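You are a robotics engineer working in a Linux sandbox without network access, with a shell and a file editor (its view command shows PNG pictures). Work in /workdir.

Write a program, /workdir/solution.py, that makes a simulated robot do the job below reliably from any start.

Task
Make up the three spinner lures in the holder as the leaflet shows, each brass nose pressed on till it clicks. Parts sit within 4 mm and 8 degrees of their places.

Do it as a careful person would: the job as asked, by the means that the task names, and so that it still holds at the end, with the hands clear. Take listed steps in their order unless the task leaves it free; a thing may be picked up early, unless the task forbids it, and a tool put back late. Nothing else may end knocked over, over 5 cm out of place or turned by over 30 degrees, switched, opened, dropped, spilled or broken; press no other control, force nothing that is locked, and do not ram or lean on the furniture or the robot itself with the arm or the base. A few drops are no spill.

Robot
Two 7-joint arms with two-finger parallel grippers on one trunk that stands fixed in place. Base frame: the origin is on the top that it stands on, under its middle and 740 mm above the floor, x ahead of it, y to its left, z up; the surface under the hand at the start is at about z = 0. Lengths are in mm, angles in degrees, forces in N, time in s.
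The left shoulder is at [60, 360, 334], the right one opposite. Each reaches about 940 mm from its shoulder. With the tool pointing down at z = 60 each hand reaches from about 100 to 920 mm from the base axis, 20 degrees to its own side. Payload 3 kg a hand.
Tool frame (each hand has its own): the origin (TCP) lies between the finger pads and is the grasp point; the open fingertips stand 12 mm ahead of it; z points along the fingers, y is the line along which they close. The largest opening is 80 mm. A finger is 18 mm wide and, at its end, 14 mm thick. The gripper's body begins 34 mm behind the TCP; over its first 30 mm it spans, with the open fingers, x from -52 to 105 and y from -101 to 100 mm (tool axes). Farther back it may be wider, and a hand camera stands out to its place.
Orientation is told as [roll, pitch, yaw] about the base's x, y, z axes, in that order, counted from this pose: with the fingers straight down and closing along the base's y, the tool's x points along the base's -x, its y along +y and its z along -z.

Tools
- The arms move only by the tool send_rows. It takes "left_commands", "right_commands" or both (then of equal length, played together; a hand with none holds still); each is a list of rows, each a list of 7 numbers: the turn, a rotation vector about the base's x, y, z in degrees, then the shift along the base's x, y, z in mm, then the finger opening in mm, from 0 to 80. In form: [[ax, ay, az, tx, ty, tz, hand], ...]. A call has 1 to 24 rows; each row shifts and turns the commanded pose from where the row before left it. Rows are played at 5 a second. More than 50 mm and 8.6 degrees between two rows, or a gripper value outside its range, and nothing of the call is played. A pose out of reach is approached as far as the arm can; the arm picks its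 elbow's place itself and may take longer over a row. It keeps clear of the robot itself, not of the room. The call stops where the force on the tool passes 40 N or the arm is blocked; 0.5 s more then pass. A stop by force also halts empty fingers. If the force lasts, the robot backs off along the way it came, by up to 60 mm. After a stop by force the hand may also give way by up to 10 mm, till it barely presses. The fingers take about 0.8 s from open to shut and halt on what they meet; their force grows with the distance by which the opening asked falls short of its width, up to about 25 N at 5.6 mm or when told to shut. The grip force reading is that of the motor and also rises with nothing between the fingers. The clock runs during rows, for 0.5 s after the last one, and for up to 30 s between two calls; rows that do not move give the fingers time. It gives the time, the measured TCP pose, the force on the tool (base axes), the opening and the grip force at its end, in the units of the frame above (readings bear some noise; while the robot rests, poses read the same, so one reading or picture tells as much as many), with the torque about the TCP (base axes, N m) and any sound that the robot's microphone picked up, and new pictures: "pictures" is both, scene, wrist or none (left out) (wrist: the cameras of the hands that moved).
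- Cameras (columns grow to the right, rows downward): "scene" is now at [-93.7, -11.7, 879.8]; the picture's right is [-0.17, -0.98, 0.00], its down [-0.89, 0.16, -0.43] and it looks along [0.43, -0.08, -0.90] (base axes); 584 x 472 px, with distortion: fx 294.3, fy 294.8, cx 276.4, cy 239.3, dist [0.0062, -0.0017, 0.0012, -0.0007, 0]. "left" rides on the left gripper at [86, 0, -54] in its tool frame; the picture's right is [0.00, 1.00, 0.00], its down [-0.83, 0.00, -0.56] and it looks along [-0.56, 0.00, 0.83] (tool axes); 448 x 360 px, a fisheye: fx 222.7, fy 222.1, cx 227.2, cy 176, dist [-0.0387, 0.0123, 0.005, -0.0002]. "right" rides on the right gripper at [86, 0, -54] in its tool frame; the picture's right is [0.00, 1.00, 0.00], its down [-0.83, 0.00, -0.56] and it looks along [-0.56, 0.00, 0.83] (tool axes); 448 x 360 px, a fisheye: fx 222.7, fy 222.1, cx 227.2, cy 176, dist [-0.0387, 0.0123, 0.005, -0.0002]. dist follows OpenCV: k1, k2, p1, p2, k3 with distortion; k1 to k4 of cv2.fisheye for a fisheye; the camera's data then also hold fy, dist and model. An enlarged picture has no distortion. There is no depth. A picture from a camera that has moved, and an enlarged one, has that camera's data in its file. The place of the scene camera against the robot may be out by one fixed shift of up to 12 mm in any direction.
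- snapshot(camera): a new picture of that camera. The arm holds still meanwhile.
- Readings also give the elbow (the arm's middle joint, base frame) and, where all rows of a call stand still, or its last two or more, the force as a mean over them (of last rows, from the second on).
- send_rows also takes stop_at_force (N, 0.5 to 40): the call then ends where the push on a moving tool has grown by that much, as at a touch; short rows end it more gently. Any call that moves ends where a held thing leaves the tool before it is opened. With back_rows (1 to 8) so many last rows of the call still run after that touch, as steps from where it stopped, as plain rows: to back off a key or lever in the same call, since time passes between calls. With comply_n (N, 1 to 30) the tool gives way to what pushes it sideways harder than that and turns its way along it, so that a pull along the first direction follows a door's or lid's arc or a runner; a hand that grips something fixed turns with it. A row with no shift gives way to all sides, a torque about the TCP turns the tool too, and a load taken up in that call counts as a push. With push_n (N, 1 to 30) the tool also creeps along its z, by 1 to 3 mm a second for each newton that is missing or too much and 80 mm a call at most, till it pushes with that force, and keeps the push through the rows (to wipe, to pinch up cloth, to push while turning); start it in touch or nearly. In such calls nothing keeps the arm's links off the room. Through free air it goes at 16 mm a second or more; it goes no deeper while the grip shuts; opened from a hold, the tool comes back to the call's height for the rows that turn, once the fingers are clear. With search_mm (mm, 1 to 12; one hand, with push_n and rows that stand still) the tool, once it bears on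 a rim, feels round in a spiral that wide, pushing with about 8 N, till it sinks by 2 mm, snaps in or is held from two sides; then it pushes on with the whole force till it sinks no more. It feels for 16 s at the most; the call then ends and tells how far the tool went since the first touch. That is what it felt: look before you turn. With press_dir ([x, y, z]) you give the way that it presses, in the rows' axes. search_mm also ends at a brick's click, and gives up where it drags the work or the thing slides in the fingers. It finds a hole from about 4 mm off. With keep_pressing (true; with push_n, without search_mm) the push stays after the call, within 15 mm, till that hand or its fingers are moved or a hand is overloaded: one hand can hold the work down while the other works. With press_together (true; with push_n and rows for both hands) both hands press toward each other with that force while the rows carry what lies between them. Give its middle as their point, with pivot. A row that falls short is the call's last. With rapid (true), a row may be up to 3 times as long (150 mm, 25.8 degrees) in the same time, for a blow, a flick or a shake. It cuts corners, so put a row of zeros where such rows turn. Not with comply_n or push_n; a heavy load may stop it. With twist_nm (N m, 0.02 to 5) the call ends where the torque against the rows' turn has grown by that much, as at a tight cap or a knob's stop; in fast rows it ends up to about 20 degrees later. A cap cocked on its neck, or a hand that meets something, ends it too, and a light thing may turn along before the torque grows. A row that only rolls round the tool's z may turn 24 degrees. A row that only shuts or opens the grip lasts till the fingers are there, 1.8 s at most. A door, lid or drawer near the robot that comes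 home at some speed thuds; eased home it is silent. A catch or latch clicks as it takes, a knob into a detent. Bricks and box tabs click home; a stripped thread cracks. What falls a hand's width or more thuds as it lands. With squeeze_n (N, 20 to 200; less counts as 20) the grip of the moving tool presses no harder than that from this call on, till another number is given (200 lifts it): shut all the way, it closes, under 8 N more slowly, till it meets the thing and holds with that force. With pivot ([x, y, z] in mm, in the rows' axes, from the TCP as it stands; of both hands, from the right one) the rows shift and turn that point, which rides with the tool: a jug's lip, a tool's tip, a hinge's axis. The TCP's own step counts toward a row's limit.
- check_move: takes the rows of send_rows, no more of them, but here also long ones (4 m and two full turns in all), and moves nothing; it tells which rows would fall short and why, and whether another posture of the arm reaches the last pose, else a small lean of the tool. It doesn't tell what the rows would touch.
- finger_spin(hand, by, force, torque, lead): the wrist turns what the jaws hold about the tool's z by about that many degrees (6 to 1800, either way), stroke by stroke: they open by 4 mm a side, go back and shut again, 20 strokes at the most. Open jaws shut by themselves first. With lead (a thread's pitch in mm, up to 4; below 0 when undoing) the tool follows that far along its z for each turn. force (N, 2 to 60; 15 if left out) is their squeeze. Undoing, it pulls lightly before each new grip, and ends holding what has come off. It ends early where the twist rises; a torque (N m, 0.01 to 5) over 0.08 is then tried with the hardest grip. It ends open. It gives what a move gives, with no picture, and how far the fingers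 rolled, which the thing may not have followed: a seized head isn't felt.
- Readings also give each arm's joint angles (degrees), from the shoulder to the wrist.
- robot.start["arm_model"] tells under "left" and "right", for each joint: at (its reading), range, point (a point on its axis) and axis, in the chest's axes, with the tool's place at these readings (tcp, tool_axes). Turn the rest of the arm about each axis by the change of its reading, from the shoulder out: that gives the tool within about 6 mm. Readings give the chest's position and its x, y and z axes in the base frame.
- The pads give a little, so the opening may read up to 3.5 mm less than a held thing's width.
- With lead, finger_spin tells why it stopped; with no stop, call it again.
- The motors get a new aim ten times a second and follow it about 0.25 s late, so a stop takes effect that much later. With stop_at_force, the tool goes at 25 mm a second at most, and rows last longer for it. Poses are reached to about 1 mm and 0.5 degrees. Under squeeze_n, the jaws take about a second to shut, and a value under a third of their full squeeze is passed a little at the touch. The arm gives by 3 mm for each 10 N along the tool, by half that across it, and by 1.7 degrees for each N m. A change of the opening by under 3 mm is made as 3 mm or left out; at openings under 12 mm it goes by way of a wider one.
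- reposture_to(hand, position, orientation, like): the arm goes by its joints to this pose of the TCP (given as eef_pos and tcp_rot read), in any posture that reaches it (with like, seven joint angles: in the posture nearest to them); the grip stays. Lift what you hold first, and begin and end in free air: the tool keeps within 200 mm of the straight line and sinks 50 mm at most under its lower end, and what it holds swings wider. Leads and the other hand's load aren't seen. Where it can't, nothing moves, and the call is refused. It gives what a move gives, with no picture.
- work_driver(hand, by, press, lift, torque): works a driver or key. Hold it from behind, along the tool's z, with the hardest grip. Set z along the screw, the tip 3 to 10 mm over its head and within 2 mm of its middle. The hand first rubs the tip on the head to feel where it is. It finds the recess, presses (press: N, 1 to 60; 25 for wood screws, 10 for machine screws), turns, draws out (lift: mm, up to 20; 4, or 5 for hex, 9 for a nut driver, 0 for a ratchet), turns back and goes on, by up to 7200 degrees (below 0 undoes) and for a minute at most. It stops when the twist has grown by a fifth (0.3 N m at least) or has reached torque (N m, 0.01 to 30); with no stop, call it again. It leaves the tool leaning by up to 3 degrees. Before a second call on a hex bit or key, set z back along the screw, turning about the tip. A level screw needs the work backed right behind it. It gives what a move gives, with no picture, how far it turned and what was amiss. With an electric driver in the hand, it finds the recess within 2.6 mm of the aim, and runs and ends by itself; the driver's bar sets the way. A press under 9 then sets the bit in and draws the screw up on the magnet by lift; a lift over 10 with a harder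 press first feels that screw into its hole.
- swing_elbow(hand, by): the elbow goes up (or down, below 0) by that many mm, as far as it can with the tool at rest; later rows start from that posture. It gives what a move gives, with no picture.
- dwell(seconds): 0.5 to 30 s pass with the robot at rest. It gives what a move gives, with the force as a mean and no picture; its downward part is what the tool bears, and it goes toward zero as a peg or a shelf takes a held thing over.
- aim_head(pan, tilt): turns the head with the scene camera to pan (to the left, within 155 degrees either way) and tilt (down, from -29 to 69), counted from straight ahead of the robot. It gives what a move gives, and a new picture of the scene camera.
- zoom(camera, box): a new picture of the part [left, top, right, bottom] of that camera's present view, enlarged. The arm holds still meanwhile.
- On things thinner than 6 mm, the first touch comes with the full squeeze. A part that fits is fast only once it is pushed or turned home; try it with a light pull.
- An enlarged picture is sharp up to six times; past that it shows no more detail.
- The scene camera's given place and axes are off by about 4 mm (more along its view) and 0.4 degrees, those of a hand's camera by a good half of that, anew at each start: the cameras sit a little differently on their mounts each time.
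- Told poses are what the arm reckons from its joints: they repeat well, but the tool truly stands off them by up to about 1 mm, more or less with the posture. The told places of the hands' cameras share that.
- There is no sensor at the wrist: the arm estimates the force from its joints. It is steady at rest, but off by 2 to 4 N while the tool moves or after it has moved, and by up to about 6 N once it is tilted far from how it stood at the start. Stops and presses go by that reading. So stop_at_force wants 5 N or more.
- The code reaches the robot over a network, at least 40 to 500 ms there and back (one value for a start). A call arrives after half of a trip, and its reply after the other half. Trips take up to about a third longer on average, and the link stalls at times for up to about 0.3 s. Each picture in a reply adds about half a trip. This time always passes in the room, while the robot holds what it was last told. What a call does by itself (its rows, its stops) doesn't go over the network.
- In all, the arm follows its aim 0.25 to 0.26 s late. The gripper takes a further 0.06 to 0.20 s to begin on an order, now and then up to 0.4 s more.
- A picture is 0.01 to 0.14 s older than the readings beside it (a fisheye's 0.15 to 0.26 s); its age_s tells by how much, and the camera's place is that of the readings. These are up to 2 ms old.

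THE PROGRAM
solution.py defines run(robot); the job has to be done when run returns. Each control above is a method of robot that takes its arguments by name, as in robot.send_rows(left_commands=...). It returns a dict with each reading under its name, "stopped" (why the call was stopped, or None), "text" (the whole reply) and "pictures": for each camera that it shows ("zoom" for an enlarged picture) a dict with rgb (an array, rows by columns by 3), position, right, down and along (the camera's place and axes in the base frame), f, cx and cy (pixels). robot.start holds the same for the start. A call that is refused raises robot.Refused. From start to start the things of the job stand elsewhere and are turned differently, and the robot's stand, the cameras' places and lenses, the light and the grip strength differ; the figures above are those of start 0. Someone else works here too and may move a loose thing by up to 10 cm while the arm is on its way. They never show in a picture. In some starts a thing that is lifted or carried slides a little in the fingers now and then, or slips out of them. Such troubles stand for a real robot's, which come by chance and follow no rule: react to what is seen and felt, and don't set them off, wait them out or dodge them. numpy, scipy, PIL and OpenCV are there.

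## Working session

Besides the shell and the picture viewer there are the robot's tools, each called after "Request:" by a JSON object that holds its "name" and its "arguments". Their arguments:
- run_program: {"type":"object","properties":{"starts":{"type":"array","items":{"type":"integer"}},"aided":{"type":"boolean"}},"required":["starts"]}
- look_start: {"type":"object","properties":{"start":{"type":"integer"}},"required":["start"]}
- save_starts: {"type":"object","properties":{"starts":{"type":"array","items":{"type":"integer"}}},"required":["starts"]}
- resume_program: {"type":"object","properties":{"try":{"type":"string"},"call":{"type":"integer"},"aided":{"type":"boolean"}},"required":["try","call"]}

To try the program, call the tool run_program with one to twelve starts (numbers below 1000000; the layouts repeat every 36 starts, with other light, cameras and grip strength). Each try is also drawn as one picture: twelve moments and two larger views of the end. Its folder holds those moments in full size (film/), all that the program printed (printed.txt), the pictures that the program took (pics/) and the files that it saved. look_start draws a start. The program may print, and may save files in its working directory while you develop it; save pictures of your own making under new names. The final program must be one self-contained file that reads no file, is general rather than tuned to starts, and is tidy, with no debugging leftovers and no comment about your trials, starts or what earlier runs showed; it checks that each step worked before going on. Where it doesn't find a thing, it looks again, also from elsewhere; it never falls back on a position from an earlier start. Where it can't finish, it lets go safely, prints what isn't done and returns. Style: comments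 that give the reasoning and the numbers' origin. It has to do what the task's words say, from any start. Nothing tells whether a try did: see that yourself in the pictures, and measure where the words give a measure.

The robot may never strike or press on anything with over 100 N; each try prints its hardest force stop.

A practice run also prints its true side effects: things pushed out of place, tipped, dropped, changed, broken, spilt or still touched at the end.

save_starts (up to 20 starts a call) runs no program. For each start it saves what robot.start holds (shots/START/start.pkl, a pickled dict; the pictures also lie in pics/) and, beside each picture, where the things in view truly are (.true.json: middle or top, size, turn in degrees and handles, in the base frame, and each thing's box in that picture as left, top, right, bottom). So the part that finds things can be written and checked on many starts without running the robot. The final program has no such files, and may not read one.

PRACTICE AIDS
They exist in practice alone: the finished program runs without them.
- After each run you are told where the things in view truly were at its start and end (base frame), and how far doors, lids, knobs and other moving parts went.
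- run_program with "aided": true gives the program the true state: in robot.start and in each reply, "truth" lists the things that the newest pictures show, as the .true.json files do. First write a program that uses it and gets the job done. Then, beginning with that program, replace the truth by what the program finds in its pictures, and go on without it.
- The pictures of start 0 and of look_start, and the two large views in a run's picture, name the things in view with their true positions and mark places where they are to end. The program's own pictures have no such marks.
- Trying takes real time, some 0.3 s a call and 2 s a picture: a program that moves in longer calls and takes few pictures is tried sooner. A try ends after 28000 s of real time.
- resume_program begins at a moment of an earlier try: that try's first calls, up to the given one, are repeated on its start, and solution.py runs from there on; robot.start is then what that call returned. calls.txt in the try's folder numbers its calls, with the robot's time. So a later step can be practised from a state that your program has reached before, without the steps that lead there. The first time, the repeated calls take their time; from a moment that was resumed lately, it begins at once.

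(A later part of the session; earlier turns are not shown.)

```bash
cd /workdir; cp -r src dev/src_046; grep -v "loaded aim\|upright\|up share" runs/046_start365/log.txt | sed -n 20,175p | cut -c1-215
```

```text
[147 248s] head [ 3.58 -2.58  1.79  0.32 -0.05 -0.2 ] 13 rack [428.36 138.34   0.  ] boards [array([207.67,  -2.41,  -0.  ]), array([582.32, 286.12,   0.  ])]
[147 248s]  shift? big bead [352.11 144.98   7.  ] later 21 Grip 2s
[147 248s]  shift? big bead [408.11 190.25   7.  ] later 15 Grip 2s
[147 248s]  shift? propeller [460.39 277.22   5.  ] later 51 Grip 2s
[147 248s]  shift? propeller [460.39 277.22   5.  ]  91 Grip 5s
[147 248s]  shift? propeller [233.99 145.65   5.  ] later 62 Grip 3s
[147 248s]  shift? propeller [233.99 145.65   5.  ]  7 Grip 1s
[147 248s] PRINT moving the silver propeller to where there is more room
[152 276s]  inspect right nw [ 62. 268.] silver propeller share 0.71 at [233.9 146.5   0. ] tilt 0.0 yaw 123 | ('silver propeller', array([0.9, 0.5, 0. ]), 0) 2s
[152 276s]  shift? propeller [233.9 146.5   5. ]  7 Grip 1s
[152 276s]  pick propeller 22.8 right cost 7 room 15.0 yaw -237 tilt 0 at [233.9 146.5  13.5] q [ 71.  27.   0. 129.  -0.  24. -52.]
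[158 291s]   gap 10.4 held [-0.05 -0.   13.3 ]
[161 298s]   let go at [201.6 -10.7  25.9] F [0.3 0.6 1.6] gap 10.4 tilt -0 part [201.61 -10.65  12.6 ] tilt 0
[168 308s]  inspect right nw [150. 135.] silver propeller share 0.80 at [201.53 -11.03  12.  ] tilt 0.0 yaw -75 | ('silver propeller', array([ 0.53, -0.03,  0.  ]), 0) 2s
[168 308s]  choose True (14.1, 'right cost 7 room 15.0 yaw -150 tilt 0 at [391.71 100.26  72.  ] q [  54.   23.   -0.  124.    0.   34. -156.]') 0s
[174 320s]  inspect right nw [206. 348.] yellow body share 0.87 at [391.77 100.21   4.  ] tilt 0.0 yaw 1 | ('yellow lure body', array([ 0.77, -0.79,  0.  ]), 0) 1s
[174 320s]  choose True (14.1, 'right cost 7 room 15.0 yaw -150 tilt 0 at [391.77 100.21  72.  ] q [  54.   23.   -0.  124.    0.   34. -156.]') 0s
[174 320s]  pick body 14.1 right cost 7 room 15.0 yaw -150 tilt 0 at [391.77 100.21  72.  ] q [  54.   23.   -0.  124.    0.   34. -156.]
[183 337s]   in hand yellow body share 0.81 at [392.45 100.41  44.5 ] tilt 0.1 yaw 0 | ('yellow lure body', array([ 0.52, -0.5 ,  0.5 ]), 0) moved [-0.02  0.   -0.7 ] gap 1.4 fitted
[183 337s]   gap 1.4 held [ 0.92 -0.01 67.1 ]
[188 343s]   entry [ 0.08 -0.3   0.  ] right [  59.   42.    2.   91.   -2.   47. -163.] tilt -0
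[190 345s]   in hand yellow body share 0.81 at [389.6  260.89  35.47] tilt 0.3 yaw 15 | ('yellow lure body', array([ 0.78, -0.95,  0.47]), 0) moved [-0.04  0.01  0.23] gap 1.4 fitted
[193 354s]   let go at [389.1 260.6  73.8] F [ 0.5 -0.6  1.6] gap 1.4 tilt 0 part [389.69 261.18   6.47] tilt 0
[199 361s] PRINT yellow lure: yellow body in place
[199 361s]  choose True (14.1, 'right cost 7 room 15.0 yaw -150 tilt 0 at [465.41 173.84  72.  ] q [  53.   37.   -0.   99.    0.   44. -157.]') 1s
[204 368s]  inspect right nw [206. 452.] green body share 0.88 at [465.11 173.82   4.  ] tilt 0.0 yaw -0 | ('green lure body', array([ 1.11, -1.18,  0.  ]), 0) 1s
[204 368s]  choose True (14.1, 'right cost 7 room 15.0 yaw -150 tilt -0 at [465.11 173.82  72.  ] q [  53.   37.   -0.   99.    0.   44. -157.]') 0s
[204 368s]  pick body 14.1 right cost 7 room 15.0 yaw -150 tilt -0 at [465.11 173.82  72.  ] q [  53.   37.   -0.   99.    0.   44. -157.]
[213 384s]   in hand green body share 0.59 at [463.8  173.59  35.12] tilt 0.2 yaw -0 | ('green lure body', array([ 0.89, -1.58, 20.12]), 0) moved [ 0.   -0.13  9.28] gap 0.9 fitted
[213 384s]   gap 0.9 held [-0.93 -0.22 76.98]
[218 389s]   entry [-0.1  -0.16  0.  ] right [  60.   32.    2.  107.   -2.   41. -162.] tilt 0
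[220 391s]   in hand green body share 0.59 at [346.97 218.4   35.72] tilt 0.1 yaw 15 | ('green lure body', array([-14.13, -15.63,  15.71]), 29) moved [0. 0. 0.] gap 0.9 NOFIT
[220 391s] PRINT the body has turned in the fingers
[226 409s]   let go at [359.9  21.5  77.5] F [0.1 0.8 1.1] gap 0.9 tilt 0 part [360.58  20.95   0.52] tilt 0
[228 413s]  choose True (14.1, 'right cost 7 room 15.0 yaw -15 tilt 0 at [360.61  21.07  68.  ] q [ 52.  13.   0. 140.  -0.  26.  67.]') 1s
[233 418s]  inspect right nw [240. 270.] None 1s
[233 418s] PRINT the body is no longer where it was
[234 421s] SWEEP 1
[241 430s]  inspect right nw [202. 244.] green body share 0.83 at [297.09  40.04   6.9 ] tilt 90.0 yaw 76 | ('green lure body', array([ 0.72,  0.01, -0.1 ]), 90) 5s
[241 430s]  shift? body [316.48  35.13   6.9 ]  113 Grip 1s
[241 430s]  choose False (14.1, 'right cost 13 room 13.5 yaw -14 tilt -0 at [363.02  23.37  13.5 ] q [ 52.  22.   0. 139.  -0.  19.  66.]') 1s
[246 441s]  inspect right nw [199. 249.] green body share 0.84 at [297.15  39.91   6.9 ] tilt 90.0 yaw 76 | ('green lure body', array([ 0.81, -0.01, -0.1 ]), 90) 5s
[246 441s]  shift? body [316.56  35.06   6.9 ]  113 Grip 0s
[246 441s]  choose False (14.1, 'right cost 13 room 13.4 yaw -14 tilt 0 at [363.12  23.41  13.5 ] q [ 52.  22.   0. 139.  -0.  19.  66.]') 1s
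[246 441s]  pick body 14.1 right cost 13 room 13.4 yaw -14 tilt 0 at [363.12  23.41  13.5 ] q [ 52.  22.   0. 139.  -0.  19.  66.]
[255 463s]   in hand green body share 1.00 at [297.71  39.09  43.53] tilt 86.5 yaw -0 | ('green lure body', array([ 1.29, -0.8 , -1.72]), 90) moved [-0.46  0.    2.95] gap 1.2 fitted
[255 463s]   gap 1.2 held [67.25  0.05 10.38]
[259 475s]   let go at [188.7 189.7  17.6] F [-0.5  0.2  0.6] gap 1.2 tilt -0 part [221.92 131.29   6.86] tilt 86
[261 479s]  shift? body [212.08 148.65   6.9 ]  123 Grip 1s
[261 479s]  choose False (14.1, 'right cost 19 room 15.0 yaw -240 tilt -12 at [188.41 190.41  15.11] q [ 80.  29.  -2. 127.  31.  17. -70.]') 1s
[266 486s]  inspect right nw [ 45. 255.] green body share 0.83 at [222.4  131.49   6.89] tilt 90.0 yaw -150 | ('green lure body', array([ 0.57,  0.27, -0.11]), 90) 6s
[266 486s]  shift? body [212.25 148.73   6.89]  122 Grip 0s
[266 486s]  choose False (14.1, 'right cost 18 room 15.0 yaw -240 tilt -12 at [187.89 190.08  15.11] q [ 80.  29.  -2. 127.  31.  17. -71.]') 0s
[266 486s]  pick body 14.1 right cost 18 room 15.0 yaw -240 tilt -12 at [187.89 190.08  15.11] q [ 80.  29.  -2. 127.  31.  17. -71.]
[273 505s]   in hand green body share 0.83 at [222.68 131.06  45.79] tilt 90.0 yaw -150 | ('green lure body', array([ 0.84, -0.17, -0.21]), 90) moved [0. 0. 0.] gap 0.9 NOFIT
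[273 505s]   gap 0.9 held [68.28  0.08 -6.16]
[276 514s]   let go at [165.6 160.9  15.9] F [-0.8  0.1  1.5] gap 0.9 tilt -12 part [231.32 143.2    7.61] tilt 90
[278 518s]  shift? body [212.02 148.46   6.9 ]  114 Grip 1s
[278 518s]  choose False (14.1, 'right cost 8 room 15.0 yaw -15 tilt -0 at [165.71 161.08  13.5 ] q [ 79.  27.  -0. 130.   0.  23.  93.]') 1s
[284 528s]  inspect right nw [ 45. 255.] green body share 0.80 at [232.61 143.86   6.9 ] tilt 90.0 yaw 74 | ('green lure body', array([ 1.26,  0.94, -0.1 ]), 90) 4s
[284 528s]  shift? body [213.34 149.23   6.9 ]  114 Grip 0s
[284 528s]  choose False (14.1, 'right cost 8 room 15.0 yaw -16 tilt 0 at [167.1  162.11  13.5 ] q [ 79.  27.  -0. 130.   0.  24.  94.]') 0s
[284 528s]  pick body 14.1 right cost 8 room 15.0 yaw -16 tilt 0 at [167.1  162.11  13.5 ] q [ 79.  27.  -0. 130.   0.  24.  94.]
[291 546s]   in hand green body share 0.80 at [232.75 143.78  46.18] tilt 89.9 yaw 78 | ('green lure body', array([ 1.4 , -0.14,  0.26]), 90) moved [0. 0. 0.] gap 0.9 NOFIT
[291 546s]   gap 0.9 held [-68.16   0.01   6.82]
[292 549s]    stopped: stopped (right hand): the held thing left the tool; the commanded pose is now the measured [('right', [159.5, 154.8, 53.5], [0.6, -0.9, 0.4])]
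[292 549s]    travel: the part has slipped from the fingers [ 78.  26.   0. 132.   0.  23.  50.] [ 81.  23.   0. 136.  -0.  21. -54.]
[292 549s] PRINT the part has slipped from the fingers
[294 554s] SWEEP 1
[301 563s]  inspect right nw [ 26. 292.] green body share 0.86 at [248.75 202.61   6.9 ] tilt 90.0 yaw 112 | ('green lure body', array([ 1.04, -0.28, -0.1 ]), 90) 6s
[301 563s]  shift? body [230.21 195.11   6.9 ]  78 Grip 1s
[301 563s]  choose False (14.1, 'right cost 78 room 4.5 yaw -158 tilt 45 at [196.73 181.55  16.35] q [ 82.  30.  -0. 126. -93.  38. -36.]') 1s
[306 577s]  inspect right nw [ 25. 301.] green body share 0.83 at [248.71 202.67   6.9 ] tilt 90.0 yaw -68 | ('green lure body', array([ 1.01, -0.26, -0.1 ]), 90) 6s
[306 577s]  shift? body [230.18 195.14   6.9 ]  78 Grip 0s
[306 577s]  choose False (14.1, 'right cost 78 room 4.6 yaw -158 tilt 45 at [196.71 181.56  16.35] q [ 82.  30.  -0. 126. -93.  37. -36.]') 0s
[306 577s]  pick body 14.1 right cost 78 room 4.6 yaw -158 tilt 45 at [196.71 181.56  16.35] q [ 82.  30.  -0. 126. -93.  37. -36.]
[318 609s]   in hand green body share 0.91 at [247.53 202.54  45.9 ] tilt 84.7 yaw -155 | ('green lure body', array([ 0.98, -0.23,  3.05]), 90) moved [-0.44 -0.07 -1.21] gap 1.2 fitted
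[318 609s]   gap 1.2 held [31.29 -0.07 46.43]
[323 622s]   let go at [196.3 191.2  56.1] F [-1.5 -0.7  2. ] gap 1.2 tilt -40 part [190.53 191.28   0.41] tilt 0
[325 626s]  choose True (14.1, 'right cost 14 room 11.6 yaw -45 tilt 12 at [190.59 191.28  68.  ] q [ 77.  22.  -1. 127.  24.  26. 100.]') 1s
[333 641s]  inspect right nw [ -0. 270.] green body share 0.85 at [192.07 190.95   0.  ] tilt 0.0 yaw -180 | ('green lure body', array([ 1.07, -0.05,  0.  ]), 0) 1s
[333 641s]  choose True (14.1, 'right cost 13 room 8.2 yaw 45 tilt -0 at [192.07 190.95  68.  ] q [ 76.  23.   0. 124.  -0.  33.  32.]') 0s
[333 641s]  pick body 14.1 right cost 13 room 8.2 yaw 45 tilt -0 at [192.07 190.95  68.  ] q [ 76.  23.   0. 124.  -0.  33.  32.]
[342 658s]   in hand green body share 0.83 at [192.28 190.46  39.77] tilt 0.1 yaw -180 | ('green lure body', array([ 1.25, -0.58, -0.23]), 0) moved [-0.08 -0.02 -0.77] gap 1.4 fitted
[342 658s]   gap 1.4 held [ 0.06 -0.01 67.53]
[347 664s]   entry [0.14 0.16 0.  ] right [ 64.  35.   1. 103.  -1.  41.  21.] tilt 0
[349 666s]   in hand green body share 0.81 at [346.86 218.99  36.61] tilt 0.3 yaw -180 | ('green lure body', array([ 0.75, -0.18,  0.61]), 0) moved [ 0.    0.02 -0.04] gap 1.4 fitted
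[354 677s]   let go at [347.6 219.   73.8] F [0.  0.2 1.4] gap 1.4 tilt 0 part [347.56 218.99   6.31] tilt 0
[360 685s] PRINT green lure: green body in place
[360 685s]  choose True (14.1, 'right cost 7 room 15.0 yaw 45 tilt -0 at [428.49 136.79  72.  ] q [ 54.  29.  -0. 112.   0.  38.   8.]') 1s
[365 692s]  inspect right nw [206. 400.] None 1s
[365 692s] PRINT the body is no longer where it was
[366 695s] SWEEP 1
[373 704s]  inspect right nw [174. 366.] blue body share 0.78 at [389.73 126.26   5.15] tilt 16.7 yaw 92 | ('blue lure body', array([ 1.19, -0.31,  0.25]), 16) 5s
[373 704s]  choose True (14.1, 'right cost 17 room 15.0 yaw -74 tilt 24 at [384.39 145.05  70.28] q [ 58.  25.  -1. 123.  51.  24.  86.]') 0s
[379 720s]  inspect right nw [186. 365.] blue body share 0.86 at [390.03 125.67   5.15] tilt 16.8 yaw 92 | ('blue lure body', array([ 1.54, -0.83,  0.24]), 16) 1s
[379 720s]  choose True (14.1, 'right cost 17 room 15.0 yaw -74 tilt 24 at [384.76 144.55  70.26] q [ 58.  25.  -1. 123.  51.  23.  86.]') 0s
[379 720s]  pick body 14.1 right cost 17 room 15.0 yaw -74 tilt 24 at [384.76 144.55  70.26] q [ 58.  25.  -1. 123.  51.  23.  86.]
[388 736s]   in hand blue body share 0.86 at [389.65 125.34  44.65] tilt 16.8 yaw 92 | ('blue lure body', array([ 1.24, -2.14, -0.26]), 17) moved [0. 0. 0.] gap 1.2 NOFIT
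[389 742s]   let go at [384.8 144.3  70.7] F [ 1.5 -1.4  2.5] gap 1.2 tilt 24 part [389.94 125.36   5.15] tilt 17
[391 746s] PRINT the body has not come up with the hand
[392 749s]  choose True (14.1, 'left cost 15 room 15.0 yaw -74 tilt 24 at [384.76 144.55  70.26] q [ 38.   8.   0. 144. -19.  49. -21.]') 0s
[402 767s]  inspect left nw [187. 365.] blue body share 0.74 at [387.48 128.24   5.12] tilt 16.4 yaw 92 | ('blue lure body', array([-0.22,  0.37,  0.3 ]), 17) 1s
[402 767s]  choose True (14.1, 'left cost 15 room 15.0 yaw -73 tilt 24 at [381.89 146.57  70.37] q [ 38.   8.   0. 145. -18.  49. -20.]') 0s
[402 767s]  pick body 14.1 left cost 15 room 15.0 yaw -73 tilt 24 at [381.89 146.57  70.37] q [ 38.   8.   0. 145. -18.  49. -20.]
[411 783s]   in hand blue body share 0.74 at [387.82 127.55  45.32] tilt 16.4 yaw 92 | ('blue lure body', array([-0.89,  0.68,  0.5 ]), 17) moved [0. 0. 0.] gap 1.2 NOFIT
[412 789s]   let go at [382.4 146.6  70.8] F [0.3 0.5 0.4] gap 1.2 tilt 24 part [388.22 127.65   5.82] tilt 16
[414 793s] PRINT the body has not come up with the hand
[415 795s]  choose True (14.1, 'right cost 11 room 15.0 yaw -253 tilt 12 at [381.89 146.57  70.37] q [ 59.  30.  -0. 109. -12.  49. -39.]') 0s
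[425 811s]  inspect right nw [183. 365.] blue body share 0.84 at [389.   126.14   5.16] tilt 16.9 yaw 92 | ('blue lure body', array([ 0.83, -0.43,  0.21]), 17) 1s
[425 811s]  choose True (14.1, 'right cost 11 room 15.0 yaw -251 tilt 12 at [382.7  144.92  70.21] q [ 59.  30.  -0. 110. -12.  49. -41.]') 0s
[425 811s]  pick body 14.1 right cost 11 room 15.0 yaw -251 tilt 12 at [382.7  144.92  70.21] q [ 59.  30.  -0. 110. -12.  49. -41.]
[432 824s]   in hand blue body share 0.76 at [389.21 126.11  45.06] tilt 16.9 yaw 93 | ('blue lure body', array([ 0.86, -0.53,  0.11]), 17) moved [ 0.    0.01 -0.31] gap 1.4 fitted
[432 824s]   gap 1.4 held [ 6.07 -0.07 67.44]
[437 830s]   entry [0.07 0.25 0.  ] right [ 68.  26.  -0. 122.  -1.  27.   8.] tilt -5
[439 832s]   in hand blue body share 0.84 at [305.45 176.24  35.92] tilt 0.2 yaw 45 | ('blue lure body', array([ 1.37, -0.89, -0.08]), 0) moved [-0.03 -0.02 -0.04] gap 1.4 fitted
[444 843s]   let go at [304.8 176.   74.1] F [ 0.3 -0.2  1.3] gap 1.4 tilt -5 part [304.75 176.04   6.42] tilt 0
[450 851s] PRINT blue lure: blue body in place
[450 851s]  choose True (27.6, 'left cost 21 room 8.4 yaw -240 tilt -24 at [352.11 144.98  16.12] q [  38.   15.    1.  146.  -13.   42. -190.]') 1s
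[460 869s]  inspect left nw [146. 351.] None 1s
[460 869s] PRINT the big bead is no longer where it was
[461 872s] SWEEP 1
[472 890s]  inspect right nw [134. 125.] None 4s
[477 901s]  inspect right nw [162. 172.] None 4s
[482 911s]  inspect right nw [225. 304.] None 3s
[488 922s]  inspect right nw [195. 304.] None 4s
[494 934s]  inspect right nw [150. 336.] orange big bead share 0.56 at [342.69 130.52   0.  ] tilt 0.0 yaw -1 | ('big red bead', array([ 0.69, -0.48,  0.  ]), 0) 4s
[494 934s]  choose True (27.6, 'left cost 16 room 11.8 yaw -240 tilt -24 at [342.69 130.52  16.12] q [  41.   15.    0.  146.  -11.   42. -189.]') 1s
[504 956s]  inspect left nw [150. 335.] None 1s
[504 956s] PRINT the big bead is no longer where it was
[505 959s] SWEEP 1
[516 976s]  inspect right nw [138. 119.] None 4s
[521 986s]  inspect right nw [149. 334.] red big bead share 0.92 at [343.09 130.29   0.  ] tilt 0.0 yaw 1 | ('big red bead', array([ 1.09, -0.71,  0.  ]), 0) 4s
[521 986s]  choose True (27.6, 'left cost 17 room 11.3 yaw -240 tilt -24 at [343.09 130.29  16.12] q [  41.   15.    0.  146.  -11.   42. -189.]') 1s
[531 1008s]  inspect left nw [150. 335.] red big bead share 0.75 at [340.15 131.86   0.  ] tilt 0.0 yaw -1 | ('big red bead', array([-1.85,  0.86,  0.  ]), 0) 1s
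[531 1008s]  choose True (27.6, 'left cost 16 room 11.5 yaw -240 tilt -24 at [340.15 131.86  16.12] q [  41.   15.    0.  147.  -11.   42. -189.]') 0s
[531 1008s]  pick big bead 27.6 left cost 16 room 11.5 yaw -240 tilt -24 at [340.15 131.86  16.12] q [  41.   15.    0.  147.  -11.   42. -189.]
[535 1017s]    stopped: stopped in row 6 (left hand): the force on the tool changed by as much as was asked; the c [('left', [340.0, 132.4, 19.0], [0.2, 1.1, 1.5])]
[535 1017s] PRINT the left hand met something on its way down
[536 1019s]  choose True (27.6, 'right cost 19 room 11.5 yaw -240 tilt -24 at [340.15 131.86  16.12] q [  60.   29.   -0.  125.   58.   25. -114.]') 1s
[546 1039s]  inspect right nw [147. 334.] orange big bead share 0.55 at [342.58 130.55   0.  ] tilt 0.0 yaw -0 | ('big red bead', array([ 0.58, -0.45,  0.  ]), 0) 1s
[546 1039s]  choose True (27.6, 'right cost 19 room 11.9 yaw -240 tilt -24 at [342.58 130.55  16.12] q [  60.   29.   -0.  124.   58.   25. -114.]') 0s
[546 1039s]  pick big bead 27.6 right cost 19 room 11.9 yaw -240 tilt -24 at [342.58 130.55  16.12] q [  60.   29.   -0.  124.   58.   25. -114.]
[554 1056s]   gap 14.2 held [ 6.3   0.01 14.6 ]
[560 1063s]   entry [-0.09 -0.05 72.  ] right [  53.   42.    4.   87.   23.   60. -122.] tilt -24
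[562 1065s]   in hand orange big bead share 0.76 at [389.57 261.16 108.3 ] tilt 2.0 yaw 45 | ('big red bead', array([ 0.33, -0.8 ,  0.3 ]), 0) moved [-0.02 -0.01  0.01] gap 14.2 fitted
[566 1077s]   let go at [389.5 262.2  67.4] F [-0.9 -0.1  2.7] gap 14.2 tilt -24 part [389.57 262.26  51.5 ] tilt 2
[572 1085s] PRINT yellow lure: red big bead in place
[572 1085s]  choose True (27.6, 'right cost 15 room 10.4 yaw -225 tilt -12 at [408.11 190.25  15.11] q [ 57.  40.  -1. 104.  21.  35. -96.]') 1s
[578 1094s]  inspect right nw [154. 423.] None 2s
[578 1094s] PRINT the big bead is no longer where it was
[579 1097s] SWEEP 1
[591 1117s]  inspect left nw [207. 310.] None 4s
[601 1139s]  inspect right nw [125. 340.] orange big bead share 0.87 at [332.65 148.32   7.8 ] tilt 90.0 yaw -126 | ('big orange bead', array([ 0.98, -0.57,  0.8 ]), 90) 4s
[601 1139s]  shift? big bead [326.98 152.43   7.8 ]  inf NoneType 2s
[601 1139s]  choose True None 2s
```

View /workdir/runs/046_start365/film.png

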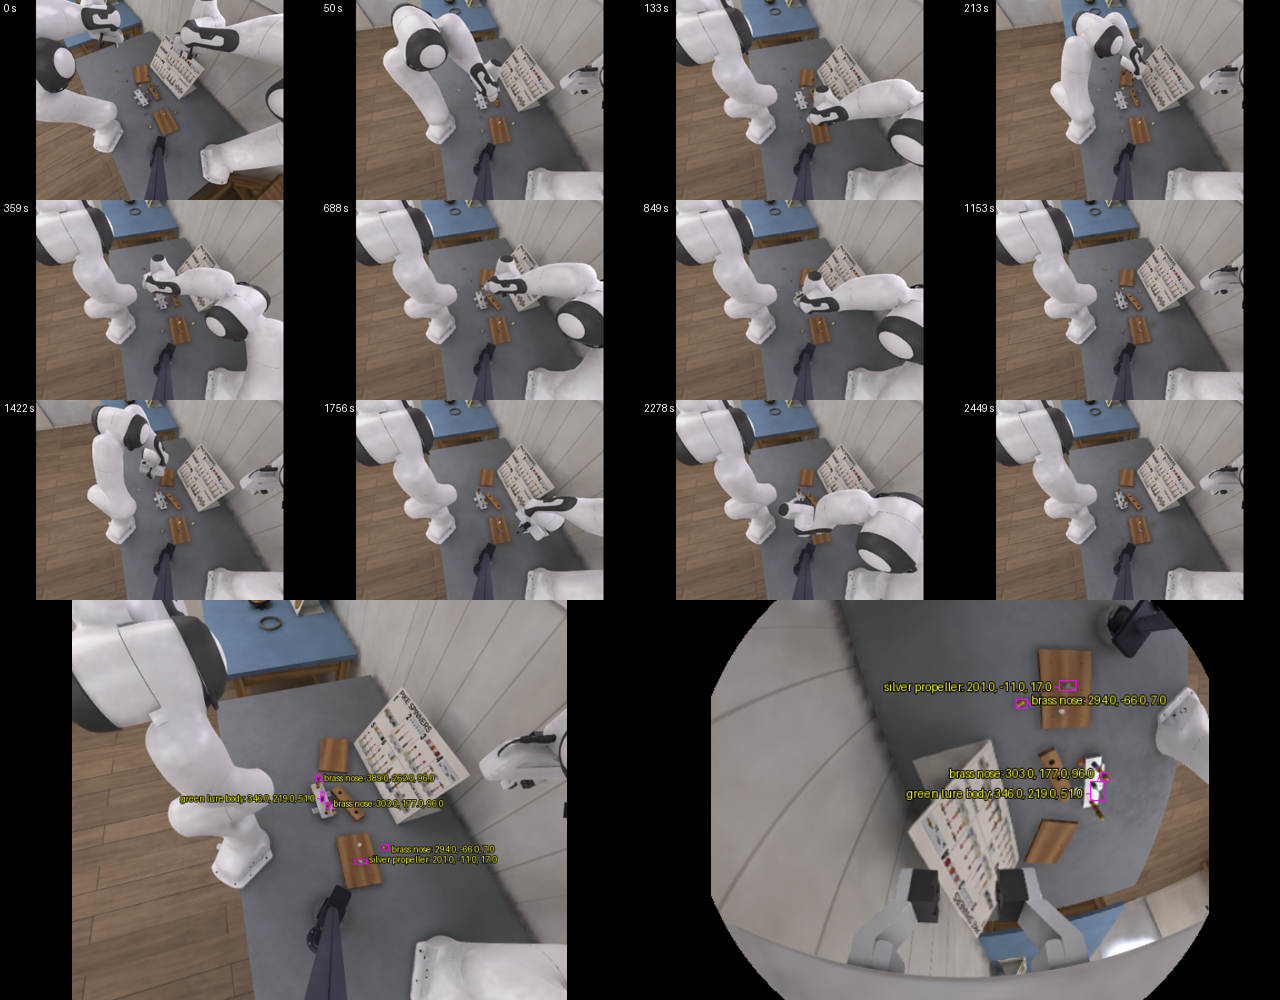

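```bash
cd /workdir; wc -l src/*.py; grep -n "def " src/k_job.py
```

```text
    36 src/a_head.py
    93 src/b_geom.py
   111 src/c_room.py
   308 src/d_arm.py
   231 src/e_fit.py
    65 src/f_things.py
   215 src/g_bench.py
   141 src/h_know.py
   338 src/i_scout.py
   325 src/j_plan.py
   546 src/k_job.py
  2409 total
13:    def __init__(self, robot):
22:    def arm(self):
27:    def obstacles_later(self, arm, part, but=None):
38:    def way_to_shift(self, part, arms, later=False):
52:    def way_to_thread(self, part, lure, arms, tilts=None):
58:    def choose(self, part, lure, arms, reluctance):
67:    def spots(self, part, next_arm):
90:    def next_steps(self, arm, part):
101:    def lure_for(self, part):
105:    def settings(self, spot, next_arm, steps):
126:    def check_hold(self, square=True):
134:    def come_down(self, pose):
142:    def pick(self, part, grip):
171:    def let_go(self, z, cramped=False):
181:    def put_down(self, elsewhere=True):
206:    def shove(self, part, shove):
230:    def look_in_hand(self):
236:        def hidden(points, _):
257:    def find_entry(self, lure):
273:    def thread(self, lure):
315:    def press(self, lure):
329:    def press_with_fingertips(self, lure):
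346:    def check_seat(self, lure, part, close=False):
375:    def carry_out(self, part, plan):
382:    def shift(self, part, plan):
392:    def sweep_out(self, part):
396:        def paddles(arm, bodies, tilt):
422:    def prepare(self):
446:    def make_room(self, part):
458:    def advance(self, shape, lure, attempt):
482:    def attempt(self, action, *arguments):
501:    def fit(self, shape, lure):
514:    def do(self):
530:    def finish(self):
539:def run(robot):
```

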